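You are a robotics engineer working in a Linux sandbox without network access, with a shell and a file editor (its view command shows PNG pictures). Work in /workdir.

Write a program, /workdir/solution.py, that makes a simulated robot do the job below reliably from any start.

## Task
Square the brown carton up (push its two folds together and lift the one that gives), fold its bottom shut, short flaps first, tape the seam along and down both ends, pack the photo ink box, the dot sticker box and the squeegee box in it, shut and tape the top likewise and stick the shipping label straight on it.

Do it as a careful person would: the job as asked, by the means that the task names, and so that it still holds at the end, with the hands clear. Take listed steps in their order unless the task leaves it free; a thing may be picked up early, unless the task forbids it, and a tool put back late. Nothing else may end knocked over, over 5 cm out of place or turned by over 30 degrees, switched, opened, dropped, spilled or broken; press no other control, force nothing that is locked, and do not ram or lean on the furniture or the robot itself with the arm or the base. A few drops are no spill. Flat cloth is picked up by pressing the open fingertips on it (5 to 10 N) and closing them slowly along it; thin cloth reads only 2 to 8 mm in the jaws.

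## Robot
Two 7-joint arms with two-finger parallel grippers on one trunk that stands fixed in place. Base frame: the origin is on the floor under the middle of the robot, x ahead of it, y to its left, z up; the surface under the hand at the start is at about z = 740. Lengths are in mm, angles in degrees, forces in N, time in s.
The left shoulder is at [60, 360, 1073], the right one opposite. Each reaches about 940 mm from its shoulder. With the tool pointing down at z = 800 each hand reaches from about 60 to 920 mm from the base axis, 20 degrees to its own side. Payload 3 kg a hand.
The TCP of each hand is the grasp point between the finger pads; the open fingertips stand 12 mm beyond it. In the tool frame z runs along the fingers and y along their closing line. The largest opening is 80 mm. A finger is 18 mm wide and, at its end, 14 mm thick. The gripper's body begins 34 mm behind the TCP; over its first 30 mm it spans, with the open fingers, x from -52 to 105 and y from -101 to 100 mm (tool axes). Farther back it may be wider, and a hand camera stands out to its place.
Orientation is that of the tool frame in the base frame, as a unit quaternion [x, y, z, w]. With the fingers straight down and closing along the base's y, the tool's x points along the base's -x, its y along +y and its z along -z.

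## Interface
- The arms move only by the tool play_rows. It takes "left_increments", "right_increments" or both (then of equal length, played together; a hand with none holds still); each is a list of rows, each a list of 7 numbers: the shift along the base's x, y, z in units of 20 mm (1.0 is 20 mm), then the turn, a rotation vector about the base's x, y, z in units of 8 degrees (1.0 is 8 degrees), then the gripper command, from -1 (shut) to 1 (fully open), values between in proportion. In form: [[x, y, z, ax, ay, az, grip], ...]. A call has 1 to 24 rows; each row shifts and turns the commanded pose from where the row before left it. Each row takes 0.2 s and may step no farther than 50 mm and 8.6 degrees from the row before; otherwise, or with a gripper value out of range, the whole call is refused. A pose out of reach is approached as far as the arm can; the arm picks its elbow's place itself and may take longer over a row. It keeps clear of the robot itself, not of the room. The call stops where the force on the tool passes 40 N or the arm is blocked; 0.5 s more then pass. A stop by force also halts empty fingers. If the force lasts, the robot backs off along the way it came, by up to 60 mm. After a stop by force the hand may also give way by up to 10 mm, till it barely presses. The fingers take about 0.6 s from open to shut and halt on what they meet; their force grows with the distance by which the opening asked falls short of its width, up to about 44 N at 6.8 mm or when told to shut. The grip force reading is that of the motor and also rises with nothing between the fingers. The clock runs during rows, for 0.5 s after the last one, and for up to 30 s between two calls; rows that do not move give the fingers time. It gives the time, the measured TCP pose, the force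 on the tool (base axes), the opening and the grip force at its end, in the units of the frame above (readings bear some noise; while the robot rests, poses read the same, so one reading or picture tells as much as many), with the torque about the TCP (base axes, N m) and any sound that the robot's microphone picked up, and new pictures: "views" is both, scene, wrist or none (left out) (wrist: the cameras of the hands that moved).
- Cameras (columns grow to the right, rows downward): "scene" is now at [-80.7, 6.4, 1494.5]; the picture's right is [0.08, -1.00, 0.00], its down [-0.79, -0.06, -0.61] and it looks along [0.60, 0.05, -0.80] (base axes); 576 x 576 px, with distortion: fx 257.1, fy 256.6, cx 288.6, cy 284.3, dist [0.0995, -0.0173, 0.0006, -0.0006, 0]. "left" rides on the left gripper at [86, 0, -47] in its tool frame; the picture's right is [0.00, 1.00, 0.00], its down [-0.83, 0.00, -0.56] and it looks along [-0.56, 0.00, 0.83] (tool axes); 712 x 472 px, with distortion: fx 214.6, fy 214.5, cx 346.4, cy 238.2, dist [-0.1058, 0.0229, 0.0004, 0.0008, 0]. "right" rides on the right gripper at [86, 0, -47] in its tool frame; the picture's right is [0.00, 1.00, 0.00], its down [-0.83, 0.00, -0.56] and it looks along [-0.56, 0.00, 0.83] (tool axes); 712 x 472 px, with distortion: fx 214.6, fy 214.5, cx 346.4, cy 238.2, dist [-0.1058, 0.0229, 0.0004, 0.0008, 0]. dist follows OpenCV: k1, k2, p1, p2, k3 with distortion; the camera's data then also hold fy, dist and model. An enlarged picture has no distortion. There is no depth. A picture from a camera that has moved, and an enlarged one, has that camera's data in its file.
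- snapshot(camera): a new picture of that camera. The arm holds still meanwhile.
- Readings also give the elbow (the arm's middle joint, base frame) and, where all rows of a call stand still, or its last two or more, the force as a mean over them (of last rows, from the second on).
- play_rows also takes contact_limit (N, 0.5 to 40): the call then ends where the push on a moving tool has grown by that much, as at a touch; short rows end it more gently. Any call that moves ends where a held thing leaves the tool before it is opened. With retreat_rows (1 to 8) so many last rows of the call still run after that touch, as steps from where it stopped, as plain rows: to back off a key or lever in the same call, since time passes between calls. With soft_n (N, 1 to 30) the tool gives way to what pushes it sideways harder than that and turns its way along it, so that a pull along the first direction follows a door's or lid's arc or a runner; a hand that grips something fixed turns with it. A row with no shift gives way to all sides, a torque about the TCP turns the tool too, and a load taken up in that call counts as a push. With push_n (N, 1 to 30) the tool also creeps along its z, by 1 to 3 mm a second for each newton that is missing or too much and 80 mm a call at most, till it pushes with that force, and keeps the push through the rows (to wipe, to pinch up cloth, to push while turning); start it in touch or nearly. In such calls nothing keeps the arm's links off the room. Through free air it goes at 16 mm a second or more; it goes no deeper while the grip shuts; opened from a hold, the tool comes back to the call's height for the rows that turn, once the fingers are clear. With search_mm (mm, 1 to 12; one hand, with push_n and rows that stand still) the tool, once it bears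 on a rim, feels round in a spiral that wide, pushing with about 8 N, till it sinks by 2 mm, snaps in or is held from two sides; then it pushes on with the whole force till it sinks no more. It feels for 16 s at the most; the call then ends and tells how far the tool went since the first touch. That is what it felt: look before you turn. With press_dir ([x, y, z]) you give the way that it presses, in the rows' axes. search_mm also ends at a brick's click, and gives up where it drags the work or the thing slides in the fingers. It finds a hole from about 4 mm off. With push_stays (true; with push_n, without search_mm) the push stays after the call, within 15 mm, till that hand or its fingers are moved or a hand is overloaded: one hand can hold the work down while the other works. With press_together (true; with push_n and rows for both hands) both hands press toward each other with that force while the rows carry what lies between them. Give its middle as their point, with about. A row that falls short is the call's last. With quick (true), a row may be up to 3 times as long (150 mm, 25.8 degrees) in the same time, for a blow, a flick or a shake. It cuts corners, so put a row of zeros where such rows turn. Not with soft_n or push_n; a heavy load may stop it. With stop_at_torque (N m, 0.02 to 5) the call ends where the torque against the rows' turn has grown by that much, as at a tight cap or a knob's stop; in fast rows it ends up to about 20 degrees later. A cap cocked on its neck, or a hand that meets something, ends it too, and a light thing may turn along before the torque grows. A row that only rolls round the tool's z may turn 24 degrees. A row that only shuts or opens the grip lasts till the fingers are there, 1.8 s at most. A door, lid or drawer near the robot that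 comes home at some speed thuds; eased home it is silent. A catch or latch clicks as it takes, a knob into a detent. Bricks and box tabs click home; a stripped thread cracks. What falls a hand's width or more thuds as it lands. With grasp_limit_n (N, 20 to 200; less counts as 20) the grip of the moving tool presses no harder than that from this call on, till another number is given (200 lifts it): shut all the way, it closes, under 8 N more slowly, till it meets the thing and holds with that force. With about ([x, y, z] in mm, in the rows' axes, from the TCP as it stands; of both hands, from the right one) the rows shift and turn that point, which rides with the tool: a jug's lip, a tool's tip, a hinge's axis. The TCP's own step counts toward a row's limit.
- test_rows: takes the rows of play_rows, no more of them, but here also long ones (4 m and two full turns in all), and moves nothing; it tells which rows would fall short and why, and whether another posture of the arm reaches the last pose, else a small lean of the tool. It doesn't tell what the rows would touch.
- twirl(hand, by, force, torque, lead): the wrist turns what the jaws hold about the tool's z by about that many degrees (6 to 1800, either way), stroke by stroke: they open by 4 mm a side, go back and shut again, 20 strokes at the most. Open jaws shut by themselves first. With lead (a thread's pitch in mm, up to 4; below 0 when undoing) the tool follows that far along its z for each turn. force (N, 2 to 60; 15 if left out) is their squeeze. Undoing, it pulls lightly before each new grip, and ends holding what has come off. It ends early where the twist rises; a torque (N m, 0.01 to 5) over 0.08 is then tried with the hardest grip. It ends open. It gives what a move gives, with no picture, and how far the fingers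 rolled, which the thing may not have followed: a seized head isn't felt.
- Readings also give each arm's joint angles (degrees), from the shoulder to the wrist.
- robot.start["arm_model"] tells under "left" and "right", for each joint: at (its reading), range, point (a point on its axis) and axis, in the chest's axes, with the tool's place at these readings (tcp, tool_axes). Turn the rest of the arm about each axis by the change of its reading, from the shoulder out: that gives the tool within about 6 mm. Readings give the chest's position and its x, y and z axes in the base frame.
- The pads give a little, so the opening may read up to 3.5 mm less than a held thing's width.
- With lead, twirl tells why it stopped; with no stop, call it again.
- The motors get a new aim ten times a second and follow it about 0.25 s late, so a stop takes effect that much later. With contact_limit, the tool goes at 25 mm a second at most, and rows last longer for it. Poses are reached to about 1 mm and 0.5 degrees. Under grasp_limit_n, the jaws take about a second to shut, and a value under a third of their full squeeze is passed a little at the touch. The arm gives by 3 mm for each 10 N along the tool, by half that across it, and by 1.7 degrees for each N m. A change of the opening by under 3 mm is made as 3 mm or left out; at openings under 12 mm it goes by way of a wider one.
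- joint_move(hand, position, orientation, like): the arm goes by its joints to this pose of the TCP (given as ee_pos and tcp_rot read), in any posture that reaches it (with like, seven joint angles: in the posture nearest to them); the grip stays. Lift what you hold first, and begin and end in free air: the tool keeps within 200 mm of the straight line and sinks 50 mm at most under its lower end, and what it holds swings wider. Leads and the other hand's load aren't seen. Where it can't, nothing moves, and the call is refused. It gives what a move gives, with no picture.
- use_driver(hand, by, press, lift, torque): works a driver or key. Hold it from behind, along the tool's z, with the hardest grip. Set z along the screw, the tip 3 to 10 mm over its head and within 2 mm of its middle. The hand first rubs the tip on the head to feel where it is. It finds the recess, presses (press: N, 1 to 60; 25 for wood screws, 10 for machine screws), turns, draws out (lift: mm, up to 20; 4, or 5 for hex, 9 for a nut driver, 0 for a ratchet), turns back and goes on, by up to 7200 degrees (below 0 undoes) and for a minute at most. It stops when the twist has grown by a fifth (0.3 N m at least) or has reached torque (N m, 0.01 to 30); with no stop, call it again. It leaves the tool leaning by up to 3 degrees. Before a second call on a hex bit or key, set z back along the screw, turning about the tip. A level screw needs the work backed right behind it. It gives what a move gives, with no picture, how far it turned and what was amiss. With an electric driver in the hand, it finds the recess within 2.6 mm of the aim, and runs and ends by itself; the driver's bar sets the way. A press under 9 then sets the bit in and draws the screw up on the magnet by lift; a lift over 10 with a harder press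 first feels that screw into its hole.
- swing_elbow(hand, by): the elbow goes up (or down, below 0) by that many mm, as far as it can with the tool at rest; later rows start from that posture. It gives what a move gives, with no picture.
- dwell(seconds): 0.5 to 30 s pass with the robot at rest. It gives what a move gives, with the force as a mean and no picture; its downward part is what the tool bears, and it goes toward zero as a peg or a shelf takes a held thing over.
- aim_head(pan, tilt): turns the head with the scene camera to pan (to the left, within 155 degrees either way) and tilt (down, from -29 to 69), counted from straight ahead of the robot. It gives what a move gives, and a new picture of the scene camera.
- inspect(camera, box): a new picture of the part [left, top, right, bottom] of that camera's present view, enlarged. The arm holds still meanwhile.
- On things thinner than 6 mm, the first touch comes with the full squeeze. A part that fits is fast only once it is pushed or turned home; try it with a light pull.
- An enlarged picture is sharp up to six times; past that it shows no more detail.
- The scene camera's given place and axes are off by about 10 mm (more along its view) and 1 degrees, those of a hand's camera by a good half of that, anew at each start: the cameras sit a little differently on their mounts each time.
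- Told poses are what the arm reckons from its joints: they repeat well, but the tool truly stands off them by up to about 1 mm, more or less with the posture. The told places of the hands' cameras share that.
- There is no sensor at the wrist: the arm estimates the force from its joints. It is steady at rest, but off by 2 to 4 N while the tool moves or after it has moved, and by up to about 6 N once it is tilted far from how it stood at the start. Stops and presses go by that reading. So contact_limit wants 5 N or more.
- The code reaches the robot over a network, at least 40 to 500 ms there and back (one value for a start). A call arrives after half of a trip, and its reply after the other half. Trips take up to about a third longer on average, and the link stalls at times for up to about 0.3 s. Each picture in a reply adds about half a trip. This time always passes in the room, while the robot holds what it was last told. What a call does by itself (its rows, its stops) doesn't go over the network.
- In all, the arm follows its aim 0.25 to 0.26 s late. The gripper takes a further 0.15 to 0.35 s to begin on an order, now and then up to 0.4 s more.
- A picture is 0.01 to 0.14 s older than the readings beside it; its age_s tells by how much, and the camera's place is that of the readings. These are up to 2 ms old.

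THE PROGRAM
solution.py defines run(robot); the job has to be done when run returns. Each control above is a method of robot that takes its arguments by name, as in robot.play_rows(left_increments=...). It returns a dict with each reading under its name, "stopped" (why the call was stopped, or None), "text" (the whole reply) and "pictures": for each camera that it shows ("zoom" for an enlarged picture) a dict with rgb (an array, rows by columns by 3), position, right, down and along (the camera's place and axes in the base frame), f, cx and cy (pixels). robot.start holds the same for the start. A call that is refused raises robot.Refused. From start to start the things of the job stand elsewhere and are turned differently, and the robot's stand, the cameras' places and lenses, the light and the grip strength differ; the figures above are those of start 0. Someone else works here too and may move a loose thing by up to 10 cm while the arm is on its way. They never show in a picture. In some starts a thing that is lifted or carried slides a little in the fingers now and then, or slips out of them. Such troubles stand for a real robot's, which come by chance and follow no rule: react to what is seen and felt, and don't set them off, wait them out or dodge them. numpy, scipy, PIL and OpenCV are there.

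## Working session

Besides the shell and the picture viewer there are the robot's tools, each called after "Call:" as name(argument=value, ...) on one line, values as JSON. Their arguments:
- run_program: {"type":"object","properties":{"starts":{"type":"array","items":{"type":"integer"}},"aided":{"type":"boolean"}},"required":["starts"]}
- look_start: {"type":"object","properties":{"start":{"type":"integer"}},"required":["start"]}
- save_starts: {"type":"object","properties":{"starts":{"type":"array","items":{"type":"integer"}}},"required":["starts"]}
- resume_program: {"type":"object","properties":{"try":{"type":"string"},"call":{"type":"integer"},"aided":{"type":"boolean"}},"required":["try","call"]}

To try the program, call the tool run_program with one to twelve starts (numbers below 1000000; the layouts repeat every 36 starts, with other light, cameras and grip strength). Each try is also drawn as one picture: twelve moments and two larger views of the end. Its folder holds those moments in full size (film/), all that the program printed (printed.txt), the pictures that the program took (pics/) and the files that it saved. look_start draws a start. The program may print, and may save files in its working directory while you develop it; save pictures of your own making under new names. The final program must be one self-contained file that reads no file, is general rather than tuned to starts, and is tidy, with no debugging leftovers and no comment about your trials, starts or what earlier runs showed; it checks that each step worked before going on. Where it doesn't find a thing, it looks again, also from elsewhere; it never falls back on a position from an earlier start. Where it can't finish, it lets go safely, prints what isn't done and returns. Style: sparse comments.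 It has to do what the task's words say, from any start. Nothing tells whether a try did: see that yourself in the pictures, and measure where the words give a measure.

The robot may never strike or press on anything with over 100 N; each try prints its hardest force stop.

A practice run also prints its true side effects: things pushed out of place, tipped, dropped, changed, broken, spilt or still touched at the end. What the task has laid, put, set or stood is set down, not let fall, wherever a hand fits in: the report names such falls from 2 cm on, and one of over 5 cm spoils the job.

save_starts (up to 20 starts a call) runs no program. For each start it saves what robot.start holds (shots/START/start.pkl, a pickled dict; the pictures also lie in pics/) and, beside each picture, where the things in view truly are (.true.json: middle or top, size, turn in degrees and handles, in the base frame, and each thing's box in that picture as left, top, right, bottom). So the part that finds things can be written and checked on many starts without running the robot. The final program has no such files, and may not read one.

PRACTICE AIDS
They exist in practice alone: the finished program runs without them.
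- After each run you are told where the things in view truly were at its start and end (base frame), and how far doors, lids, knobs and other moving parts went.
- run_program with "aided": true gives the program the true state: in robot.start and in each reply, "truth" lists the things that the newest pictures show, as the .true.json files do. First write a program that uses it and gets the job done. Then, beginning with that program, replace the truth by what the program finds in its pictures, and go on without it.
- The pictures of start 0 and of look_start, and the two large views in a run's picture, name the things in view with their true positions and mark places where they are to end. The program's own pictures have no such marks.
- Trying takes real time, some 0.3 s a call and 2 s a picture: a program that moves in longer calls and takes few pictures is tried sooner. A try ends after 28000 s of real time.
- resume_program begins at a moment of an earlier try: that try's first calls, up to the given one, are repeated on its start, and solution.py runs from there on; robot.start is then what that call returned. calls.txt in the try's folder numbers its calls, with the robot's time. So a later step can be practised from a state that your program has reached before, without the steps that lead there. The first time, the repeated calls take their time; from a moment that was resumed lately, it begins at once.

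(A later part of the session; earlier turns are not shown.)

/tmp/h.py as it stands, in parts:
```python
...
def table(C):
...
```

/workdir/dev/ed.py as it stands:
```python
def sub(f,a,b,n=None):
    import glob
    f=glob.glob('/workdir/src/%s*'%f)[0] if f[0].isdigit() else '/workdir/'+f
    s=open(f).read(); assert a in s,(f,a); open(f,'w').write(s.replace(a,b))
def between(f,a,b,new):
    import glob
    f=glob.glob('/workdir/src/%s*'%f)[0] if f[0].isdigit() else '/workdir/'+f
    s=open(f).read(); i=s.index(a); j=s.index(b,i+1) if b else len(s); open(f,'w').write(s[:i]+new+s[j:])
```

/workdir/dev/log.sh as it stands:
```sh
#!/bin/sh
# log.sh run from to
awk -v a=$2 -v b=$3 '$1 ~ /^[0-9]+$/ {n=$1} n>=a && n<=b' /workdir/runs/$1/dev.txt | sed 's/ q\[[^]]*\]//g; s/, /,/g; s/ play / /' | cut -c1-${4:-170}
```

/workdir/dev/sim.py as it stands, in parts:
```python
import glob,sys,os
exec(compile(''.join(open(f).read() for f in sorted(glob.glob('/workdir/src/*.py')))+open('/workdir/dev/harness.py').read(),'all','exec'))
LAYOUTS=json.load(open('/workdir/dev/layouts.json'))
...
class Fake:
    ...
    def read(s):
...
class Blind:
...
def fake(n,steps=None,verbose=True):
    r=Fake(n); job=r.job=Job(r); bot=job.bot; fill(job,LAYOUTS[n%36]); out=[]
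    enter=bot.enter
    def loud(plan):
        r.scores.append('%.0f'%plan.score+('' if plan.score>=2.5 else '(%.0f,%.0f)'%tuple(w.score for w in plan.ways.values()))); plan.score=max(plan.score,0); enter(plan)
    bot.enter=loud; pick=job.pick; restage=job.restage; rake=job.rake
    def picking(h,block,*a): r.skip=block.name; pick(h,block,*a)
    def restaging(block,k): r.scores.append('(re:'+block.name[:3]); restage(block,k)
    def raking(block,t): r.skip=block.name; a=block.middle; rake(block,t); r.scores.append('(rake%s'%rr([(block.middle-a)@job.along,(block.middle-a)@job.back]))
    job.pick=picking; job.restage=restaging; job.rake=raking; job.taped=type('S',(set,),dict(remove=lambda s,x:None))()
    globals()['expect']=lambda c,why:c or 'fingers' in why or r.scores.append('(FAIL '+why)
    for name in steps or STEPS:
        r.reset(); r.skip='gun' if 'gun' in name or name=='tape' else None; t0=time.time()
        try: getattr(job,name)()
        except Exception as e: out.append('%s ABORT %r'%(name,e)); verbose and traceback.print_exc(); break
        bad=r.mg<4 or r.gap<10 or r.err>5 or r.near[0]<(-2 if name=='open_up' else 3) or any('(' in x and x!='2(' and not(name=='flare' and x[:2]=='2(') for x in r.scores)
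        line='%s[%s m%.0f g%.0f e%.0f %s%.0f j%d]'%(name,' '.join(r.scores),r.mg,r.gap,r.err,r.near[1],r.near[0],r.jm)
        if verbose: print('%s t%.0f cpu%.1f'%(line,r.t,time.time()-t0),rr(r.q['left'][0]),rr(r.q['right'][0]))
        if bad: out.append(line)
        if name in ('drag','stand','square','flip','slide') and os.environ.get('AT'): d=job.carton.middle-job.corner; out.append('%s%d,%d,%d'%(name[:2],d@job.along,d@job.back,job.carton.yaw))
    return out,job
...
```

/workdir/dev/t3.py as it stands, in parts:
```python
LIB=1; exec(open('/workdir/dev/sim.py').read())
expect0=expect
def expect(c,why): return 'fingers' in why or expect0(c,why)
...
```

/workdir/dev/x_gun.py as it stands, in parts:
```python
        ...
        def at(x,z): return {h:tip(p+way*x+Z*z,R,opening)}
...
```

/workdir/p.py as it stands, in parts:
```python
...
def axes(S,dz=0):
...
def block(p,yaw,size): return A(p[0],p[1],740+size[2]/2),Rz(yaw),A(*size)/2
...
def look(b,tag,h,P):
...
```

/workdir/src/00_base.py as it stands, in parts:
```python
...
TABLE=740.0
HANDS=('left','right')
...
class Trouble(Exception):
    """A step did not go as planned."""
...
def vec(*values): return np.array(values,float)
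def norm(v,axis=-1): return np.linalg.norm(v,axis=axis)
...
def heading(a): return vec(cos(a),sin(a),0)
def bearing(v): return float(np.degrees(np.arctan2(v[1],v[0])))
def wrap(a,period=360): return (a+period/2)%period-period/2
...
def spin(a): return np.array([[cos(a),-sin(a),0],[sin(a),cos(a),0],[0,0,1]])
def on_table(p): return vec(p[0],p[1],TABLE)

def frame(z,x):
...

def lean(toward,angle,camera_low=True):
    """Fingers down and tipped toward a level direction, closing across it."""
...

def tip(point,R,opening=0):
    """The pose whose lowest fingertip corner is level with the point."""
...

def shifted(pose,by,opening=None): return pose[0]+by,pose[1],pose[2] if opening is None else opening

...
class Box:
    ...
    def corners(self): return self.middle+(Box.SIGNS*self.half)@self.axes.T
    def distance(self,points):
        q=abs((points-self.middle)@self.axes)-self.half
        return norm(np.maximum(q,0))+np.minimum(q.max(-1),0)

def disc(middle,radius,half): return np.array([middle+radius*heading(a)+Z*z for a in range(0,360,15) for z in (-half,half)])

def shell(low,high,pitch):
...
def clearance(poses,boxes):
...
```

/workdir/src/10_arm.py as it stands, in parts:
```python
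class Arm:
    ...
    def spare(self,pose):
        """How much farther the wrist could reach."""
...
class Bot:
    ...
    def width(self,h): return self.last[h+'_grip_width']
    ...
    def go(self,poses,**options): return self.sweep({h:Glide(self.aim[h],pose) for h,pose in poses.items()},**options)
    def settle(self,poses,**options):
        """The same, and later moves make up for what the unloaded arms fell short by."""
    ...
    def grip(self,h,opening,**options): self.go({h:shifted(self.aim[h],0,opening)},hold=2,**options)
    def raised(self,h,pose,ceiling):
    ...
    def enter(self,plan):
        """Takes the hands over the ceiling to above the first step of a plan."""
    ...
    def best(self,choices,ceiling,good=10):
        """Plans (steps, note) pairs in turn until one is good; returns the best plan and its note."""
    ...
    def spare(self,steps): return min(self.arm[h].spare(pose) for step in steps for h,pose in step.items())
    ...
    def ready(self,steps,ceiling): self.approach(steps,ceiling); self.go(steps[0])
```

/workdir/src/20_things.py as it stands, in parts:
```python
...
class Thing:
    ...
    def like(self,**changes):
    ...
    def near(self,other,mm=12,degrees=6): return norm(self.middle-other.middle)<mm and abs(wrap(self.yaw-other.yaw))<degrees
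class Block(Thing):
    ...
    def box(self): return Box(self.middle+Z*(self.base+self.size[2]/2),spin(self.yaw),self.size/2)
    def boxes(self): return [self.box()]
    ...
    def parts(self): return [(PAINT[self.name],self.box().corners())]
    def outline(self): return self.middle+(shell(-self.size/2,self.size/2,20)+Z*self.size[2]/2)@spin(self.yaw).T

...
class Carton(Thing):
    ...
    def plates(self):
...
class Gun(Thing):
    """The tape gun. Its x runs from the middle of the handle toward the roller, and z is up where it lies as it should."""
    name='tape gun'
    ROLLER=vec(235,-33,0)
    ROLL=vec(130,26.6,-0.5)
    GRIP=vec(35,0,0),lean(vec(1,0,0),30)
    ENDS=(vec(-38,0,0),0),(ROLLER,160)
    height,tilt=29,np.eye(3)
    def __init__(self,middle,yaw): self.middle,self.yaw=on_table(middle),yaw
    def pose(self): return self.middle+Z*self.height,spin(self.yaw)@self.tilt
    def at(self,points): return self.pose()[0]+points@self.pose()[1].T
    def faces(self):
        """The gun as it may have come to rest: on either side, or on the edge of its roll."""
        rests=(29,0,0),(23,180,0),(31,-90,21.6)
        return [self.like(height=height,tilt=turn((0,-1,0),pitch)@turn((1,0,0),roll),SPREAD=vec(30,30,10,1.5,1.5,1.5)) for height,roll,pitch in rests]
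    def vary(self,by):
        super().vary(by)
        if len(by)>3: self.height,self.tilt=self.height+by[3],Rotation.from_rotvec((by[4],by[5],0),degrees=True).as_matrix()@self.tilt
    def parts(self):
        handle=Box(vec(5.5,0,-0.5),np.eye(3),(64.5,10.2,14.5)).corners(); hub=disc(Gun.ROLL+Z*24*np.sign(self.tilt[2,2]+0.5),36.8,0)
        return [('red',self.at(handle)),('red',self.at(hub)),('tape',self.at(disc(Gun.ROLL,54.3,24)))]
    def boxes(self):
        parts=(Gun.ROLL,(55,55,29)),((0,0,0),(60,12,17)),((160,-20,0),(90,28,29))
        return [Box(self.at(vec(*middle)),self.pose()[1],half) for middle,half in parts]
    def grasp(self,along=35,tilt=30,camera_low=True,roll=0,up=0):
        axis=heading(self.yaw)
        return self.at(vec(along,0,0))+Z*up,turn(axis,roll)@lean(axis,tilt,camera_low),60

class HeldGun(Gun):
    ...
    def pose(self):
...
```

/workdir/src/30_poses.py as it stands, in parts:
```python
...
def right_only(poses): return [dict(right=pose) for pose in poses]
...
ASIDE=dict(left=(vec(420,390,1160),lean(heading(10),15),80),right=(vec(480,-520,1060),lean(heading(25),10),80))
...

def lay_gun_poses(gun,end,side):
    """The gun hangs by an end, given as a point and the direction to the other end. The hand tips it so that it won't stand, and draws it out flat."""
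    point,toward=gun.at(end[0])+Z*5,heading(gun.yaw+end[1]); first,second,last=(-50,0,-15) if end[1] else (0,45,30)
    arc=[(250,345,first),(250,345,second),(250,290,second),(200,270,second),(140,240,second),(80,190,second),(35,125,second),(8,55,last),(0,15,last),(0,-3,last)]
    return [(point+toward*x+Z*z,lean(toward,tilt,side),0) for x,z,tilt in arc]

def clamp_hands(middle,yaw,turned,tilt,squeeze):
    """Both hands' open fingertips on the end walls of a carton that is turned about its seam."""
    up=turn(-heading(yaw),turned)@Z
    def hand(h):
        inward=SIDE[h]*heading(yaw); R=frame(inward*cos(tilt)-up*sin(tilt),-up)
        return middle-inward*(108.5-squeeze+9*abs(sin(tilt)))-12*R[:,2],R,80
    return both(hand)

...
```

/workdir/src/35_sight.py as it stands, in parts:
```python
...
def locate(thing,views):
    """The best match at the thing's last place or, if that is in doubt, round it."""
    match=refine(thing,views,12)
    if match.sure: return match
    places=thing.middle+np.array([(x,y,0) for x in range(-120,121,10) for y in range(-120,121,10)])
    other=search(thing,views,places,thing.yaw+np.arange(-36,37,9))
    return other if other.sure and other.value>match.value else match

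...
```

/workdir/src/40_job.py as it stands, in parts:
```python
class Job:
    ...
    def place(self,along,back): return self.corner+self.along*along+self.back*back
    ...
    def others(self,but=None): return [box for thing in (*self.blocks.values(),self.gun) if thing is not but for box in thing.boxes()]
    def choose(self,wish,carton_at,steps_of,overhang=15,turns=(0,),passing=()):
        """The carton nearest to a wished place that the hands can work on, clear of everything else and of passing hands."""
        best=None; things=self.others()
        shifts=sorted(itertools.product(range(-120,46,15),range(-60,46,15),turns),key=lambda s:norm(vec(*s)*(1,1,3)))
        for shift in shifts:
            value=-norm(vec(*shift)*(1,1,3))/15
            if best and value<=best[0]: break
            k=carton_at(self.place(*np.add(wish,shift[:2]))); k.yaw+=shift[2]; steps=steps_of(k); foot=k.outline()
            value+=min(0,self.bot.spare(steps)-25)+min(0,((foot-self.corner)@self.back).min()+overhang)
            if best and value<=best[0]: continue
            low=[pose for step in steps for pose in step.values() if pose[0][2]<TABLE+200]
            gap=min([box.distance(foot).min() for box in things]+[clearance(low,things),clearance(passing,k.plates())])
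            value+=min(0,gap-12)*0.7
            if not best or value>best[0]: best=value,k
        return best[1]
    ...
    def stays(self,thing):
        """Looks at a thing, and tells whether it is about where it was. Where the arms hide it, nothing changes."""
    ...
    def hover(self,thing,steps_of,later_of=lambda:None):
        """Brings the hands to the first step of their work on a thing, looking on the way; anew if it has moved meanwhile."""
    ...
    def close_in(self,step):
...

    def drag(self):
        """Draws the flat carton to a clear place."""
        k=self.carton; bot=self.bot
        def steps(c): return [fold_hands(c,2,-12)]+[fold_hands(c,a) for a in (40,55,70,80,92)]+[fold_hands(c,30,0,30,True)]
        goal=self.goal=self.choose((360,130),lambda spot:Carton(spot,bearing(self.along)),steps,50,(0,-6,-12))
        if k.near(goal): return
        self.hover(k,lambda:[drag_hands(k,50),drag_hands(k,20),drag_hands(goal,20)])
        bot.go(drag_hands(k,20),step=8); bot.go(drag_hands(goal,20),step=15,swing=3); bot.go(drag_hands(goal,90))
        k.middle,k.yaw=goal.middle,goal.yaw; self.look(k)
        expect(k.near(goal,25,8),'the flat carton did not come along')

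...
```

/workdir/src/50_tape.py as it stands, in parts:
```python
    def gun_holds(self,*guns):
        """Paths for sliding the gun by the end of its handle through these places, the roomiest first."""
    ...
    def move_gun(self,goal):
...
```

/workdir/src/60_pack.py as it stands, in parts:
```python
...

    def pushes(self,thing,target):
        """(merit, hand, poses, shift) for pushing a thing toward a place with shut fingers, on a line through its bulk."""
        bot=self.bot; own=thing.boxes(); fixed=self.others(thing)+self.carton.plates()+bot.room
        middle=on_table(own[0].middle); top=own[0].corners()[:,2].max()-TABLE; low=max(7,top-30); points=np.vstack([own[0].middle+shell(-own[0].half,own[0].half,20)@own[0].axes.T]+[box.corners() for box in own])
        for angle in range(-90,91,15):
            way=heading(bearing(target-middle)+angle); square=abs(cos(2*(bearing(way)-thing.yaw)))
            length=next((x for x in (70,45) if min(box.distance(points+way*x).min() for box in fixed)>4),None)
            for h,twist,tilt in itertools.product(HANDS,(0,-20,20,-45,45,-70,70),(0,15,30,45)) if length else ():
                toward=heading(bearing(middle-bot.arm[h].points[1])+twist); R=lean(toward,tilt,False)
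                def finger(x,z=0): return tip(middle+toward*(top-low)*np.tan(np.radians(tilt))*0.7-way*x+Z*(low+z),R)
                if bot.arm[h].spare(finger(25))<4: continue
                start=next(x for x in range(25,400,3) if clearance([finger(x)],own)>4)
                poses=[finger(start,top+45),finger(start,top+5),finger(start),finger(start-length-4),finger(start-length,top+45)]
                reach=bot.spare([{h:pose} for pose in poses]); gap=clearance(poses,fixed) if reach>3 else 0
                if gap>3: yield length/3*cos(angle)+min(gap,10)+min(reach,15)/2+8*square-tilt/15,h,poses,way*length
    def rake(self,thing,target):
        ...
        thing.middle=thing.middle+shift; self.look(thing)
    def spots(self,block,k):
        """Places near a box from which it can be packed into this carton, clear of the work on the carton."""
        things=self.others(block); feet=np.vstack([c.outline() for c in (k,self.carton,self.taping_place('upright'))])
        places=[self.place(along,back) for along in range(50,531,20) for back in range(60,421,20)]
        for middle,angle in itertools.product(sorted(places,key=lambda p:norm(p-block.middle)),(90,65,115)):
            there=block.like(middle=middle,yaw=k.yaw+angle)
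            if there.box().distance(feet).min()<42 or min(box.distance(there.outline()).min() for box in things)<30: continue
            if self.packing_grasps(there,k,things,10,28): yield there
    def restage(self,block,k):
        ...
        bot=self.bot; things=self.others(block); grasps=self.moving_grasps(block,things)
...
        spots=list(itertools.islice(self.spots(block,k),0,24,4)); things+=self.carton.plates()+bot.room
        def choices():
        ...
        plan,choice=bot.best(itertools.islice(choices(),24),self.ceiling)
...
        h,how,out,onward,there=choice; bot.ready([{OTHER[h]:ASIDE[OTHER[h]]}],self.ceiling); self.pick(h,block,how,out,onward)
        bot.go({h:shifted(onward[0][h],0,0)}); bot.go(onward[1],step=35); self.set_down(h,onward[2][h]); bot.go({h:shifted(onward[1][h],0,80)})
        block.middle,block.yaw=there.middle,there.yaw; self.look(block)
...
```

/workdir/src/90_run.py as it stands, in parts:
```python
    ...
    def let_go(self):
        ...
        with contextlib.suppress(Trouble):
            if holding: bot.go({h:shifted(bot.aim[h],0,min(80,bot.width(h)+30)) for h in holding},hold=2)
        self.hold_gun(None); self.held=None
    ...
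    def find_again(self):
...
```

Call:
resume_program(try="074_start115", call=88, aided=true)

```text
start 115: the program ran to its end; ended at 461 s after 328 calls; force stops 0; side effects: none; picture: runs/077_start115/film.png
truly, at the start (base frame, mm): brown carton middle [483.0, -106.0, 742.0], turned -40.0 degrees; photo ink box middle [365.0, -7.0, 761.0], turned -144.0 degrees; brown carton inside top [454.0, -140.0, 818.0], turned -40.0 degrees; dot sticker box middle [433.0, 83.0, 759.0], turned -111.0 degrees; squeegee box middle [760.0, 4.0, 752.0], turned -94.0 degrees; shipping label middle [543.0, 139.0, 815.0], turned -43.0 degrees; label feeder middle [561.0, 158.0, 777.0], turned -43.0 degrees; brown carton left top flap middle [514.0, -21.0, 748.0], turned to 0.0 degrees (shut 90.0, open 0.0); brown carton back bottom flap middle [541.0, -270.0, 751.0], turned to 0.0 degrees (shut 90.0, open 0.0); brown carton back wall middle [598.0, -202.0, 751.0], turned to 178.0 degrees (shut 90.0, open 0.0); brown carton front top flap middle [540.0, -37.0, 742.0], turned to 0.0 degrees (shut 90.0, open 0.0); brown carton left wall middle [460.0, -86.0, 748.0], turned to 2.0 degrees (shut 90.0, open 0.0); brown carton back top flap middle [655.0, -134.0, 751.0], turned to 0.0 degrees (shut 90.0, open 0.0); brown carton front bottom flap middle [426.0, -174.0, 742.0], turned to 0.0 degrees (shut 90.0, open 0.0); brown carton left bottom flap middle [405.0, -151.0, 748.0], turned to 0.0 degrees (shut 90.0, open 0.0); carton leaflet middle [878.0, 145.0, 873.0], turned -46.0 degrees
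truly, at the end (base frame, mm): brown carton middle [494.0, -180.0, 866.0], turned -64.0 degrees; photo ink box middle [366.0, -6.0, 761.0], turned -143.0 degrees; brown carton inside top [562.0, -146.0, 911.0], turned -64.0 degrees; dot sticker box middle [433.0, 83.0, 759.0], turned -111.0 degrees; squeegee box middle [760.0, 4.0, 752.0], turned -94.0 degrees; shipping label middle [543.0, 139.0, 815.0], turned -43.0 degrees; red tape gun middle [876.0, -339.0, 769.0], turned 50.0 degrees; grey pressure roller middle [984.0, -496.0, 765.0], turned 45.0 degrees; roller cradle middle [1008.0, -520.0, 753.0], turned 45.0 degrees; red drive roller middle [1037.0, -536.0, 765.0], turned 45.0 degrees; brown carton right top flap middle [611.0, -243.0, 782.0], turned to 0.0 degrees (shut 90.0, open 0.0); brown carton right wall middle [611.0, -243.0, 866.0], turned to 88.3 degrees (shut 90.0, open 0.0); brown carton right bottom flap middle [611.0, -244.0, 951.0], turned to -1.5 degrees (shut 90.0, open 0.0); door lever middle [609.0, 625.0, 1021.0], turned to -0.0 degrees (shut 0.0, open 40.0); brown carton back top flap middle [633.0, -115.0, 778.0], turned to 0.4 degrees (shut 90.0, open 0.0); brown carton back wall middle [633.0, -115.0, 866.0], turned to 91.7 degrees (shut 90.0, open 0.0)
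truly, parts that move: brown carton left top flap turns from 90 (shut) to 0 (open) degrees: 0 at the start, 0 to 0 on the way, 0 at the end; brown carton back bottom flap turns from 90 (shut) to 0 (open) degrees: 0 at the start, -1.8 to 1.2 on the way, -0.1 at the end; brown carton back wall turns from 90 (shut) to 0 (open) degrees: 178 at the start, 46.3 to 178 on the way, 91.7 at the end; brown carton front top flap turns from 90 (shut) to 0 (open) degrees: 0 at the start, 0 to 1.4 on the way, 0.8 at the end; brown carton left wall turns from 90 (shut) to 0 (open) degrees: 2 at the start, 2 to 133.7 on the way, 88.3 at the end; brown carton back top flap turns from 90 (shut) to 0 (open) degrees: 0 at the start, 0 to 0.4 on the way, 0.4 at the end; brown carton front bottom flap turns from 90 (shut) to 0 (open) degrees: 0 at the start, -0.5 to 1.1 on the way, 0.7 at the end; brown carton left bottom flap turns from 90 (shut) to 0 (open) degrees: 0 at the start, -2.8 to 0 on the way, -1.5 at the end
[298 recover] t 455.8 real 885
```

```bash
cd /workdir && sh dev/log.sh 077_start115 88 420 125 | grep -v 'tour:\|seek [pdslc]\|plan' | sed 's/ M\[[^]]*\]//; s/lay_gun:[0-9]*//; s/ t[0-9]* / /' | awk '/TRUE/{printf " >>%s\n",$0; next}{printf "\n%s",$0}' | grep -v '^$' | sed 's/  */ /g; s/>> TRUE/>>/' | cut -c1-160
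```

```text
92 drag:1547 l[453,-93,1060] e[0.5,-0.1,1.0] F[1,0,0] w40.1 
93 drag:1547 l[366,-6,1057] e[0.3,0.5,1.3] F[-1,0,-1] w10.1 
94 drag:1547 l[367,-6,825] e[0.8,0.5,1.2] F[0,0,0] w10.1 
95 drag:1547 l[366,-6,798] e[0.6,0.7,2.1] F[0,0,0] w10.1 
96 drag:1547 l[366,-6,795] e[0.7,0.5,2.7] F[0,1,2] w10.1 
97 drag:1547 l[338,-34,795] e[0.4,0.6,2.7] F[1,1,3] w9.9 
98 drag:1547 l[338,-34,856] e[0.4,1.0,1.7] F[-1,0,0] w10.1 >> after [339.0,-33.0,761.0] -144.0 0
 look 104 photo ink box [338.4,-33.1] yaw36.4 moved [-27,-27] 0 | 92/0 sure err[-0.5,0.2] 0.4 tilt0
##### drag 45 >> before [339.0,-33.0,761.0] -144.0 0
111 drag:1547 l[338,-34,1058] e[0.2,0.6,2.1] F[0,0,-1] w10.1 
112 join drag:1547 l[334,-27,1059] e[-0.4,0.3,0.2] F[1,-1,1] w10.1 
113 drag:1547 l[334,-28,826] e[-0.2,-0.7,-0.5] F[0,-2,0] w10.1 
114 drag:1547 l[335,-28,798] e[0.2,-0.5,-0.9] F[0,-2,0] w10.1 
115 drag:1547 l[335,-28,797] e[0.3,-0.4,2.1] F[2,-1,8] w10.1 
116 drag:1547 l[361,-1,797] e[-1.4,-1.4,1.8] F[-2,-3,8] w9.9 
117 drag:1547 l[363,1,857] e[0.4,0.2,-0.4] F[-1,-1,0] w10.1 >> after [366.0,-6.0,761.0] -143.0 0
 look 123 photo ink box [365.7,-5.5] yaw36.6 moved [27,28] 0 | 44/0 sure err[0.1,0.6] -0.4 tilt0
127 l[363,1,1058] e[0.2,-0.1,-0.6] F[0,-1,0] w10.1 r[675,-202,1058] e[-0.5,-0.7,-0.1] F[0,0,-1] M[0.1
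128 l[410,313,1141] e[-9.5,-76.6,-19.3] F[0,1,1] w79.7 
129 l[423,390,1160] e[2.6,0.2,0.2] F[0,0,-1] w79.7 
130 join r[676,-201,1059] e[0.1,-0.3,0.3] F[-1,2,0] w40.1 
131 join r[479,-520,1060] e[-0.8,-0.2,0.0] F[0,2,-1] w40.1 
132 l[422,390,1161] e[1.9,0.4,0.7] F[0,0,-1] w79.7 r[481,-520,1060] e[0.7,-0.1,0.1] F[-1,2,0] M[-0.02
##### drag gun
136 drag:1547 r[886,-306,1058] e[1.2,0.1,-0.4] F[-1,-1,0] w0.0 
137 drag:1547 r[886,-307,842] e[1.1,-0.4,-0.7] F[1,0,-2] w0.0 
138 drag:1547 r[887,-307,814] e[1.3,-0.4,-0.7] F[0,-2,-1] w0.0 
139 drag:1547 r[887,-307,814] e[1.3,-0.2,2.9] F[-1,-2,4] w0.0 
140 drag:1547 r[859,-333,814] e[2.1,1.7,2.9] F[1,2,6] w0.0 
141 drag:1547 r[858,-335,873] e[1.0,-0.7,-0.3] F[0,1,-1] w0.0 >> after [803,-447,769] dir [46,84,0] yaw 51.0 tilt 0
 look 147 tape gun [811.1,-438.3] yaw50.7 moved [-19,-16] 1 | 83/14 sure err[11.9,-0.8] -0.3 tilt0 >> drag gun [803,-447,769] dir [46,84,0] yaw 51.0 tilt 0
##### to B
151 r[858,-335,1058] e[1.3,-0.4,-0.4] F[-1,0,0] w0.0 >> [803,-447,769] dir [46,84,0] yaw 51.0 tilt 0
155 join r[626,-547,1245] e[-0.3,0.2,0.3] F[0,0,-2] w0.0 
156 join r[787,-467,1056] e[0.2,0.5,0.3] F[1,0,0] w0.0 
 look 159 tape gun [804.1,-447.5] yaw50.4 moved [-7,-9] 0 | 194/0 sure err[0.3,-1.2] -0.6 tilt0
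160 r[780,-478,844] e[-0.1,-0.7,0.3] F[2,0,0] w44.5 
 look 163 tape gun [803.9,-447.2] yaw50.2 moved [0,0] 0 | 130/0 sure err[0.4,-0.8] -0.8 tilt0
164 r[779,-476,774] e[-0.1,-0.1,-0.1] F[0,0,0] w44.5 
165 r[779,-476,774] e[-0.2,-0.1,-0.2] F[-1,0,0] w22.0 >> [803,-447,769] dir [46,84,0] yaw 51.0 tilt 0
169 r[779,-477,860] e[-0.3,-0.3,-1.4] F[1,2,-2] w22.0 >> lift [801,-450,843] dir [44,80,-30] yaw 50.0 tilt 18
173 r[779,-477,948] e[-0.5,-0.5,-0.3] F[2,0,-3] w22.0 >> lift [795,-457,918] dir [32,66,-61] yaw 50.0 tilt 40
177 r[779,-477,1035] e[-0.2,-1.1,-0.3] F[0,1,-4] w22.0 >> lift [784,-471,993] dir [8,36,-87] yaw 50.0 tilt 70
181 r[779,-477,1121] e[-0.5,-0.8,-0.8] F[0,1,-2] w22.0 >> [784,-471,1080] dir [8,36,-87] yaw 50.0 tilt 70
185 r[796,-376,1119] e[-7.7,-55.6,0.2] F[2,0,-5] w22.0 
186 r[805,-321,1118] e[0.9,-0.2,-0.8] F[1,2,-5] w22.0 >> [800,-326,1077] dir [-8,-35,-88] yaw -131.0 tilt 70
190 r[805,-320,1118] e[0.8,0.5,-1.3] F[-2,1,-5] w22.0 >> [817,-306,1080] dir [32,12,-88] yaw 51.0 tilt 109
194 r[804,-321,1062] e[0.7,-0.2,-1.8] F[-2,2,-4] w22.0 >> [817,-306,1025] dir [32,11,-89] yaw 51.0 tilt 108
198 r[772,-359,1043] e[0.5,-0.2,-0.9] F[-2,0,-4] w22.0 >> [784,-344,1005] dir [32,11,-88] yaw 51.0 tilt 108
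202 r[733,-406,1015] e[0.2,-1.1,1.3] F[-2,2,2] w22.0 >> [746,-390,978] dir [33,13,-88] yaw 51.0 tilt 110
206 r[694,-451,963] e[-0.2,-0.2,-0.6] F[-2,0,0] w22.0 >> [715,-425,937] dir [53,37,-70] yaw 51.0 tilt 132
210 r[665,-485,898] e[0.2,0.1,-1.0] F[-3,0,-1] w22.0 >> [691,-454,882] dir [65,51,-46] yaw 50.0 tilt 150
214 r[649,-506,828] e[1.2,-0.0,-1.2] F[0,0,-1] w22.0 >> [677,-472,823] dir [71,58,-23] yaw 50.0 tilt 166
218 r[644,-512,787] e[1.1,-0.3,-1.6] F[1,1,-2] w22.0 >> [672,-478,789] dir [73,60,-9] yaw 50.0 tilt 175
222 r[644,-512,770] e[1.1,-0.1,-1.3] F[-2,0,-1] w22.0 >> [672,-478,774] dir [73,61,-3] yaw 50.0 tilt 178
226 r[644,-512,770] e[1.1,-0.1,-1.2] F[-1,-1,0] w43.9 
227 r[644,-512,870] e[1.1,-0.1,-1.1] F[-2,0,2] w43.9 
 look 230 tape gun [667.5,-480.8] yaw50.8 moved [0,2] 1 | 61/58 WRONG err[-0.9,-0.1] -0.2 tilt174
 FAILED to B the tape gun is not where it should be
231 let_go:1328 r[625,-535,932] e[1.4,-0.1,-1.5] F[-2,2,0] w43.9 >> to B [668,-480,758] dir [73,61,9] yaw 51.0 tilt 174
##### handle B
235 let_go:1328 r[606,-558,994] e[1.7,-0.0,-0.8] F[-1,0,-1] w43.9 
 seek tape gun ([668,-480,50],'err[0.1,0.3] -1.4 tilt174')
243 r[482,-520,1059] e[1.5,0.1,-1.2] F[0,0,-1] w79.9 
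244 join r[638,-510,1058] e[0.6,0.3,0.2] F[1,0,1] w79.9 
 look 247 tape gun [668.0,-481.1] yaw50.7 moved [0,-1] 1 | 161/0 sure err[-0.8,-0.7] -0.3 tilt174
248 r[638,-514,829] e[-0.4,-0.6,-0.5] F[0,2,0] w43.9 
 look 251 tape gun [668.2,-480.5] yaw50.3 moved [0,1] 0 | 165/0 sure err[-0.3,-0.4] -0.7 tilt174
252 r[643,-510,760] e[-0.9,-0.1,-0.5] F[0,0,0] w43.9 
253 r[643,-510,760] e[-1.0,-0.1,-0.6] F[0,0,1] w22.0 >> [668,-480,758] dir [73,61,9] yaw 50.0 tilt 174
257 r[643,-509,850] e[-0.7,0.3,-0.4] F[1,0,-3] w22.0 >> lift [667,-482,834] dir [71,57,-26] yaw 50.0 tilt 163
261 r[643,-510,941] e[-1.1,-0.6,-0.2] F[1,2,-2] w22.0 >> lift [661,-490,911] dir [61,44,-58] yaw 49.0 tilt 141
265 r[643,-510,1031] e[-1.1,-0.3,-0.4] F[-1,0,-4] w22.0 >> lift [648,-505,990] dir [33,11,-89] yaw 48.0 tilt 108
269 r[643,-510,1122] e[-0.8,-0.7,-0.3] F[0,1,-6] w22.0 >> [647,-506,1081] dir [31,11,-89] yaw 50.0 tilt 107
273 r[747,-388,1120] e[-57.0,-67.3,1.2] F[0,0,-6] w22.0 
274 r[803,-320,1119] e[-0.9,0.3,0.2] F[0,0,-4] w22.0 >> [800,-323,1077] dir [-29,-7,-90] yaw -131.0 tilt 105
278 r[804,-322,1118] e[-0.2,-1.2,-0.7] F[-2,0,-5] w22.0 >> [814,-309,1078] dir [0,28,-91] yaw 50.0 tilt 76
282 r[803,-321,1064] e[-0.9,-0.7,-0.1] F[-2,0,-6] w22.0 >> [813,-309,1023] dir [1,28,-91] yaw 50.0 tilt 76
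286 r[771,-360,1044] e[-0.8,-1.3,-0.4] F[-2,0,-3] w22.0 >> [781,-348,1003] dir [1,28,-91] yaw 50.0 tilt 76
290 r[731,-407,1018] e[-1.9,-2.2,4.3] F[-2,3,4] w22.0 >> [743,-393,979] dir [6,33,-89] yaw 48.0 tilt 72
294 r[692,-451,966] e[-2.0,-0.7,2.2] F[-3,-1,2] w22.0 >> [714,-426,938] dir [28,57,-70] yaw 48.0 tilt 48
298 r[692,-451,966] e[27.0,33.9,67.3] F[-3,-1,3] w22.0 
 TROUBLE 298 recover row 1 (row 1: joint 2,7 at its end (1 is at the shoulder); short by 10.0 mm and 1.0 degrees)
 FAILED handle B row 1 (row 1: joint 2,7 at its end (1 is at the shoulder); short by 10.0 mm and 1.0 degrees)
299 let_go:1321 r[692,-449,935] e[0.1,2.1,164.8] F[-2,1,-1] w22.0 
300 let_go:1323 r[692,-448,934] e[0.1,0.6,-1.0] F[-3,1,0] w52.0 
301 let_go:1328 r[664,-479,987] e[-0.2,1.7,-0.5] F[-4,0,0] w52.0 >> handle B [690,-489,769] dir [45,83,0] yaw 51.0 tilt 0
##### to B
305 r[664,-480,1058] e[-0.1,0.9,-0.3] F[-1,1,-2] w52.0 
306 join r[638,-512,1058] e[-0.1,-0.1,0.2] F[-1,2,1] w52.0 
307 join r[638,-512,1058] e[-0.3,0.1,0.4] F[1,2,1] w52.0 
 look 310 tape gun [680.3,-482.4] yaw67.8 moved [12,-2] 17 | 96/18 sure err[-1.0,11.7] 16.8 tilt0
311 r[663,-522,1056] e[0.5,0.2,-0.5] F[-1,0,-1] w43.9 
 look 314 tape gun [686.1,-487.0] yaw71.9 moved [6,-5] 4 | 122/13 sure err[-0.9,4.2] 20.9 tilt0
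315 r[672,-526,835] e[0.3,0.2,0.2] F[0,1,-2] w43.9 
 look 318 tape gun [684.6,-486.4] yaw71.7 moved [-2,1] 0 | 103/9 sure err[-1.4,5.8] 20.7 tilt0
319 r[672,-523,770] e[-0.1,-0.4,-0.3] F[2,1,0] w43.9 
320 r[673,-523,770] e[0.7,-0.3,-0.3] F[3,1,-2] w25.9 >> [690,-491,769] dir [31,90,0] yaw 60.0 tilt 0
324 r[673,-523,858] e[-0.0,-0.5,-0.2] F[1,0,-5] w22.0 >> lift [683,-490,845] dir [12,90,-31] yaw 72.0 tilt 19
328 r[673,-523,946] e[-0.0,-0.8,0.1] F[1,2,-3] w22.0 >> lift [681,-497,920] dir [6,72,-62] yaw 72.0 tilt 41
332 r[672,-524,1034] e[-0.3,-1.1,-0.4] F[1,1,-3] w22.0 >> lift [675,-515,995] dir [-7,33,-89] yaw 71.0 tilt 72
336 r[673,-524,1122] e[0.1,-1.0,0.0] F[0,1,-4] w22.0 >> [676,-515,1084] dir [-7,32,-90] yaw 71.0 tilt 72
340 r[804,-321,1119] e[0.4,-0.6,0.3] F[0,1,-5] w22.0 >> [810,-314,1081] dir [4,32,-90] yaw 51.0 tilt 73
344 r[804,-322,1120] e[0.6,-1.5,1.1] F[-1,1,-4] w22.0 >> [812,-313,1078] dir [8,37,-88] yaw 50.0 tilt 69
348 r[805,-322,1065] e[0.9,-1.3,0.8] F[-2,0,-5] w22.0 >> [811,-313,1023] dir [9,37,-87] yaw 50.0 tilt 69
352 r[772,-360,1044] e[-0.1,-1.2,0.2] F[-1,0,-3] w22.0 >> [779,-352,1003] dir [8,37,-88] yaw 50.0 tilt 69
356 r[733,-407,1016] e[0.4,-2.0,2.3] F[-2,0,2] w22.0 >> [741,-398,975] dir [9,38,-87] yaw 49.0 tilt 68
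360 r[694,-452,966] e[0.3,-1.1,1.8] F[-1,-1,2] w22.0 >> [712,-432,932] dir [30,61,-67] yaw 49.0 tilt 46
364 r[665,-486,900] e[-0.0,-1.2,1.3] F[-2,-1,0] w22.0 >> [688,-459,876] dir [41,74,-43] yaw 49.0 tilt 27
368 r[649,-506,831] e[0.9,-0.7,1.8] F[-2,0,1] w22.0 >> [676,-474,816] dir [45,81,-19] yaw 50.0 tilt 11
372 r[643,-513,789] e[0.6,-0.9,0.4] F[0,1,-2] w22.0 >> [672,-479,781] dir [46,83,-5] yaw 50.0 tilt 3
376 r[644,-513,775] e[0.9,-1.5,4.3] F[-1,1,-1] w22.0 stopped in row 4 (right hand): th >> [672,-479,769] dir [47,83,0] yaw 50.0 tilt 0
380 r[643,-512,775] e[-0.2,0.9,0.0] F[-1,0,0] w43.9 
381 r[643,-513,875] e[-0.7,0.6,0.1] F[0,1,0] w43.9 
 look 384 tape gun [672.7,-479.7] yaw49.3 moved [6,3] -1 | 186/0 sure err[-0.1,-1.0] -0.7 tilt0 >> to B [672,-479,769] dir [47,83,0] yaw 50.0 tilt 0
##### roller B
388 let_go:1328 r[624,-535,937] e[-0.5,0.8,-0.0] F[-1,1,2] w43.9 
 seek tape gun ([673,-480,50],'err[0.0,-1.2] -0.2 tilt0')
396 move_gun:980 r[626,-534,1059] e[-0.1,0.7,0.0] F[0,0,1] w59.9 
 look 399 tape gun [673.4,-480.3] yaw49.8 moved [1,-1] 0 | 176/0 sure err[-0.0,-1.9] -0.2 tilt0
400 move_gun:980 r[627,-535,811] e[0.3,0.5,-0.0] F[-2,2,1] w59.9 
 look 403 tape gun [673.2,-479.7] yaw50.0 moved [0,1] 0 | 206/0 sure err[0.2,-1.3] 0.0 tilt0
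404 move_gun:981 r[653,-502,769] e[-0.5,0.9,-0.1] F[-3,0,3] w59.9 
405 move_gun:981 r[653,-502,769] e[-0.5,0.9,0.0] F[-3,1,3] w22.0 
406 move_gun:982 r[810,-444,769] e[-0.1,0.9,0.2] F[-2,0,1] w22.0 
407 move_gun:982 r[810,-444,769] e[-0.2,0.9,0.0] F[-2,0,0] w59.9 
408 move_gun:982 r[782,-477,811] e[-1.1,0.6,-0.0] F[-2,0,0] w59.9 
 look 411 tape gun [830.2,-421.9] yaw50.0 moved [1,1] 0 | 211/0 sure err[0.9,-0.8] 0.0 tilt0
== recover call 411 real 876 inv [564.6,-147.7] yaw-63.9 sk88 [-2,-2,0,-4] >> roller B [829,-422,769] dir [47,83,0] yaw 50.0 tilt 0
```

```bash
cd /workdir && export OMP_NUM_THREADS=1 OPENBLAS_NUM_THREADS=1
cat > src/55_fallen.py <<'E'

    def laying_place(self):
        """Where a hanging gun can be laid, as near to its usual place as may be."""
        things=self.others(self.gun)+self.carton.plates(); rest=self.gun_rest
        def value(gun):
            outline=gun.outline()
            lacks=self.bot.spare(right_only(lay_gun_poses(gun,False)))-15,room(outline,things)-30,770-((outline-self.corner)@self.along).max()
            return np.minimum(lacks,0).sum()-norm(gun.middle-rest.middle)/20-abs(gun.yaw-rest.yaw)/4
        return max((Gun(self.place(along,back),rest.yaw+angle) for along in range(560,741,30) for back in range(-45,121,15) for angle in (0,20,40)),key=value)
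    def lay_gun(self):
        """Lifts a fallen gun by its end, so lightly that it swings down between the jaws, and lays it on its proper side. False if no hand gets there."""
        gun=self.gun; bot=self.bot; things=self.others(gun)+self.carton.plates(); goal=self.laying_place()
        def path(side,swing):
            R=gun.pose()[1]@lean(heading(0),swing,side); grasp=gun.at(Gun.END)+Z*5,R,44
            return [shifted(grasp,-70*R[:,2]),grasp,bot.raised('right',(grasp[0],frame(-Z,np.cross(Z,R[:,1])),0),TABLE+370)]
        hows=[(side,swing+180*(gun.tilt[2,2]<0)) for swing in (0,15,-15,30,-30,42,-42) for side in (False,True)]
        hows=[how for how in hows if bot.spare(right_only(path(*how)))>6 and clearance(path(*how)[:2],things)>4]
        plan,how=bot.best(((right_only(path(*how)),how) for how in hows),self.ceiling)
        if not plan or plan.score<2: return False
        self.hover(gun,lambda:right_only(path(*how))); steps=right_only(path(*how))
        self.close_in(steps[1]); bot.go(dict(right=shifted(bot.aim['right'],0,0)),hold=5,grasp_limit_n=20)
        expect(18<bot.width('right')<28,'the handle is not in the fingers')
        bot.go(steps[2],step=20); steps=right_only(lay_gun_poses(goal,how[0])); bot.ready(steps,TABLE+360)
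        for step in steps[1:-1]: bot.go(step,step=25)
        bot.go(steps[-1],step=8,contact_limit=8); bot.grip('right',44,grasp_limit_n=200); bot.go(dict(right=shifted(bot.aim['right'],Z*100)))
        self.gun=goal; self.look(goal)
        return True
    def topple_gun(self):
        """Tips a gun that stands on the edge of its roll onto its side, toward the back of the table."""
        gun=self.gun; way=gun.pose()[1][:,2]*(1,1,0); way*=np.sign(way@self.back)
        self.stroke(gun,[gun.at(Gun.ROLLER)-way*58-Z*3],way*85); self.find_again()
    def restore_gun(self):
        """Brings a gun that has slipped out of the fingers back to its usual place."""
        for _ in range(6):
            gun,rest=self.gun,self.gun_rest; up=gun.tilt[2,2]
            if up>0.99 and abs(wrap(gun.yaw-rest.yaw))<55 and self.gun_holds(gun,rest):
                self.gun=Gun(gun.middle,gun.yaw)
                if not gun.near(rest,40,15): self.move_gun(rest)
                return
            if abs(up)<0.5: self.topple_gun()
            elif not self.lay_gun(): self.tow(gun,[gun.at(Gun.ROLL)+Z*29],self.place(600,120),150)
        raise Trouble('the tape gun cannot be laid right')
E
python3 - <<'E'
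exec(open('dev/ed.py').read())
sub('20','    ENDS=(vec(-38,0,0),0),(ROLLER,160)','    END=vec(-38,0,0)')
sub('20','''    def grasp(self,along=35''','''    def outline(self): return np.vstack([box.surface() for box in self.boxes()])
    def grasp(self,along=35''')
sub('20','def outline(self): return self.middle+(shell(-self.size/2,self.size/2,20)+Z*self.size[2]/2)@spin(self.yaw).T','def outline(self): return self.box().surface()')
sub('00','''    def distance(self,points):''','''    def surface(self): return self.middle+shell(-self.half,self.half,20)@self.axes.T
    def distance(self,points):''')
sub('00','def disc(','def room(points,boxes): return min(box.distance(points).min() for box in boxes)\n\ndef disc(')
between('30','def lay_gun_poses','def clamp_hands','''def lay_gun_poses(gun,side):
    """The gun hangs by its end; the hand tips it so that it won't stand on its roller, and draws it out flat."""
    toward=heading(gun.yaw)
    arc=[(250,375,0),(250,345,45),(250,295,45),(200,277,45),(140,247,45),(80,195,45),(35,130,45),(8,60,30),(0,20,30),(0,2,30)]
    return [(gun.at(Gun.END)+toward*x+Z*z,lean(toward,tilt,side),0) for x,z,tilt in arc]

''')
between('60','    def pushes','    def spots','')
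sub('40','''    def drag(self):''','''    def stroke(self,thing,touches,shift):
        """Sets shut fingertips on one of these points, on or beside a thing, and moves them level by a shift."""
        bot=self.bot; fixed=self.others(thing)+self.carton.plates()+bot.room; was=thing.like(); found=[]
        for h,point,twist,tilt in itertools.product(HANDS,touches,(0,-25,25,-50,50),(15,30,42,50)):
            R=lean(heading(bearing(point-bot.arm[h].points[1])+twist),tilt,False)
            poses=[tip(point+shift*x+Z*z,R) for x,z in ((0,50),(0,5),(0,-3),(1,-3),(1,50))]; steps=[{h:pose} for pose in poses]
            reach=bot.spare(steps); gap=clearance(poses,fixed) if reach>3 else 0
            if gap>3: found.append((min(reach,25)+min(gap,20)-tilt/5-norm(point-touches[0])/5,steps))
        found.sort(key=lambda x:-x[0])
        plan,steps=bot.best((([{**ASIDE,**steps[0]}]+steps[1:],steps) for _,steps in found[:16]),self.ceiling,5)
        expect(plan,f'the {thing.name} is out of reach')
        bot.enter(plan); expect(self.stays(thing),f'the {thing.name} has moved')
        steps=[{h:shifted(pose,thing.middle-was.middle) for h,pose in step.items()} for step in steps]
        bot.go(steps[0]); bot.settle(steps[1],step=15); bot.go(steps[2],step=4); bot.go(steps[3],step=10); bot.go(steps[4],step=20)
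    def tow(self,thing,touches,target,far):
        """Presses on top of a thing that the hands can't get round, and draws it toward a place."""
        fixed=self.others(thing)+self.carton.plates()+self.bot.room; way=target-on_table(touches[0]); points=thing.outline()
        shifts=[heading(bearing(way)+angle)*min(far,norm(way))*x for angle in range(-80,81,20) for x in (1,0.7,0.45)]
        shift=next((s for s in sorted(shifts,key=lambda s:-s@way) if room(points+s,fixed)>8 and room(points+s/2,fixed)>0),None)
        expect(shift is not None,f'the {thing.name} is hemmed in')
        self.stroke(thing,touches,shift); thing.middle=thing.middle+shift; self.look(thing)

    def drag(self):''')
sub('60','''        if not grasps: return self.rake(block,self.place(330,230))
        spots=list(itertools.islice(self.spots(block,k),0,24,4)); things+=self.carton.plates()+bot.room''','''        spots=list(itertools.islice(self.spots(block,k),0,24,4)) if grasps else []; things+=self.carton.plates()+bot.room''')
sub('60','''        if not plan or plan.score<3: return self.rake(block,self.place(330,230))''','''        if not plan or plan.score<3:
            touches=[block.middle+Z*block.size[2]+heading(block.yaw)*x*(block.size[0]/2-18) for x in (0,-1,1)]
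            return self.tow(block,touches,self.place(330,230),90)''')
sub('60','min(box.distance(there.outline()).min() for box in things)<30','room(there.outline(),things)<30')
sub('40','gap=min([box.distance(foot).min() for box in things]+[clearance(low,things),clearance(passing,k.plates())])','gap=min(room(foot,things),clearance(low,things),clearance(passing,k.plates()))')
sub('35','''    if match.sure: return match
    places=''','''    if match.sure and match.belied<=3+match.agree/25: return match
    places=''')
sub('90',"bot.go({h:shifted(bot.aim[h],0,min(80,bot.width(h)+30)) for h in holding},hold=2)","bot.go({h:shifted(bot.aim[h],0,min(80,bot.width(h)+30)) for h in holding},hold=2)")
sub('dev/sim.py',"rake=job.rake","rake=job.tow"); sub('dev/sim.py',"job.rake=raking","job.tow=raking"); sub('dev/sim.py',"def raking(block,t): r.skip=block.name; a=block.middle; rake(block,t)","def raking(block,*t): r.skip=block.name; a=block.middle; rake(block,*t)")
sub('dev/harness.py',"'rake',","'stroke',")
E
grep -h '   look' runs/074_start*/dev.txt | grep -o '[0-9]*/[0-9]* sure' | awk -F'[/ ]' '{n++; if($2>3+$1/25) m++} END{print n,m}'
time python3 dev/sim.py 4,5,6,9,14,17 1
```

```text
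519 2
4 [240, -59] tidy[(re:squ 16 (rake[6, -90] m17 g80 e0 rlab50 j2]
5 [205, -94] tidy[(re:squ 20 (rake[1, -90] (re:squ 20 20 m28 g80 e0 llab41 j0]
6 [311, 12] tidy[(re:squ 17 (rake[-57, -70] m17 g80 e0 ltable37 j0]
9 [346, -23] tidy[(re:squ 15 (rake[71, -55] (re:dot 20 20 (re:pho 20 19 m15 g80 e0 llab8 j0]
14 [276, -23] tidy[(re:squ 10 (rake[-39, -81] (re:squ 20 19 m10 g80 e0 ltable14 j1]
17 [205, -23] tidy[(re:dot 20 (rake[78, 46] (re:dot 20 20 m20 g80 e0 llab7 j1]
real	0m31.399s
user	0m57.649s
sys	0m0.731s
```

```bash
cd /workdir && sh dev/log.sh 074_start111 482 502 135 | sed 's/ t[0-9]* / /' ; echo; sh dev/log.sh 074_start111 181 212 135 | sed 's/ t[0-9]* / /' | grep 'tape\|roll\|grip' | head -24
```

```text
483 fold_long:940 l[598,200,918] e[0.7,-0.8,1.3] F[1,2,-2] M[-0.28,0.03,-0.14] w0.0 r[499,31,958] e[-0.9,-1.4,0.4] F[2,-3,0] M[0.3
484 fold_long:942 l[525,145,860] e[0.4,-0.9,1.0] F[2,2,1] M[-0.05,0.14,-0.24] w0.0  
485 fold_long:943 l[525,146,859] e[0.5,-0.5,5.6] F[0,3,13] M[-0.05,0.19,-0.23] w0.0 r[499,31,958] e[-1.0,-1.5,0.5] F[1,-2,0] M[0.2
486 fold_long:944 r[453,-64,954] e[-1.5,-0.5,0.4] F[1,0,-1] M[-0.05,0.03,0.16] w0.0  
   look 489 upr [534.8,58.7] yaw-53.3 sk93 [90,90,89,85] moved [0,0] 0 | 263/0 sure err[0.0,0.3] -0.3 sk0 fl[0,0,-1,-5] tilt90
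490 fold_long:945 r[458,-61,916] e[-0.9,0.0,0.1] F[0,-1,0] M[-0.12,-0.05,0.22] w0.0  
491 fold_long:946 r[531,-6,858] e[-1.3,-0.2,2.7] F[0,-2,8] M[-0.03,0.15,0.24] w0.0  
   look 494 upr [534.0,59.7] yaw-53.4 sk93 [90,90,88,90] moved [-1,1] 0 | 215/0 sure err[-1.2,0.3] -0.4 sk1 fl[0,0,-2,0] tilt90
495 fold_long:948 l[524,146,894] e[0.2,-1.1,0.9] F[1,0,-1] M[-0.03,0.07,-0.12] w70.1  
496 fold_long:948 l[505,109,894] e[0.4,-0.7,1.3] F[2,3,0] M[-0.1,0.4,-0.05] w70.1  
497 fold_long:948 l[504,109,859] e[0.0,-0.6,5.1] F[0,2,14] M[0.17,-0.04,0.08] w69.9  
498 fold_long:949 r[560,-82,1008] e[-1.0,-0.2,-0.4] F[0,0,2] M[-0.12,-0.06,0.14] w0.0  
   look 501 upr [534.4,59.2] yaw-53.4 sk93 [90,90,87,90] moved [0,0] 0 | 270/0 sure err[-0.6,0.4] -0.4 sk1 fl[0,0,-4,0] tilt90
== fold_long call 501 real 1612 upr [534.4,59.2] yaw-53.4 sk93 [90,90,87,90]
   look 504 tape gun [497.9,-45.5] yaw-46.9 moved [7,3] 1 | 22/198 WRONG no truth
   TROUBLE 504 take_gun the tape gun is not where it should be

   look 184 tape gun [863.8,-314.8] yaw49.3 moved [-1,1] 0 | 273/0 sure err[1.4,0.1] -0.7 tilt0
190 join tape:999 r[788,-300,1118] e[-0.6,-0.5,-0.3] F[0,-2,-5] M[0.16,0.13,0.21] w22.1  
191 join tape:999 r[715,-189,1193] e[-0.5,0.2,0.0] F[1,-3,-3] M[0.05,0.17,0.32] w22.1  
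192 join tape:999 r[698,-129,1128] e[-0.4,0.1,-0.4] F[2,-2,-2] M[-0.35,0.13,0.25] w22.1  
193 join tape:999 r[715,-189,1192] e[-0.2,-0.3,-0.2] F[0,0,-4] M[-0.01,-0.03,0.18] w22.1  
194 tape:999 r[716,-189,1139] e[-0.0,-0.3,0.1] F[1,-2,-3] M[-0.16,0.17,0.27] w22.1  
   grip [36.4,0.0,1.1] turn -11.6 true handle [0.2,0.3,-0.4] centre [93.9,16.8,-1.4]
198 tape:1002 r[714,-189,1138] e[-0.7,0.7,0.5] F[1,-1,-3] M[0.01,0.09,0.26] w22.1  
199 tape:1002 r[705,-178,1063] e[-0.6,0.1,0.4] F[-2,-1,-4] M[-0.11,-0.14,0.14] w22.1  
200 roll:994 r[688,-158,1122] e[-0.1,-0.6,0.9] F[2,-4,-2] M[-0.29,-0.38,0.18] w24.6 rip,rip 
201 roll:994 r[654,-115,1134] e[-0.4,0.7,3.2] F[1,-3,7] M[0.22,0.15,0.24] w22.1 rip 
202 tape:1008 r[653,-115,1134] e[-0.7,0.7,4.3] F[1,-2,6] M[0.33,0.08,0.26] w22.1  
203 tape:1008 r[653,-115,1134] e[-1.2,0.8,5.6] F[2,-3,10] M[0.31,0.1,0.28] w22.1  
204 roll:994 r[616,-69,1134] e[-0.4,0.5,6.0] F[1,-2,14] M[-0.35,-0.03,0.15] w22.1 rip 
205 tape:1010 l[563,7,959] e[-0.4,0.5,0.3] F[0,2,1] M[-0.04,0.1,-0.17] w69.9  
206 tape:1010 l[619,35,954] e[-0.7,0.8,0.4] F[0,0,0] M[0.05,-0.02,0.05] w0.0  
207 tape:1010 l[620,36,933] e[-0.2,1.7,7.4] F[-5,5,17] M[-0.15,0.15,0.13] w0.0  
208 roll:994 r[514,57,1130] e[0.8,0.2,1.2] F[1,0,-2] M[0.2,0.4,0.28] w22.1 rip,rip,rip 
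209 tape:1013 r[416,177,1028] e[-0.1,2.2,0.2] F[-5,4,-3] M[0.48,0.56,-0.01] w23.9 rip 
210 roll:994 r[417,176,985] e[-0.1,2.2,-0.3] F[-4,3,-2] M[0.74,0.65,0.37] w25.4 rip 
211 tape:1015 r[413,181,1007] e[1.5,-0.1,-0.0] F[-1,-1,-3] M[0.16,0.26,0.17] w25.2  
212 tape:1015 r[417,174,1089] e[0.3,-0.2,-0.7] F[1,-2,-3] M[0.13,0.23,0.29] w23.1 snap 
```

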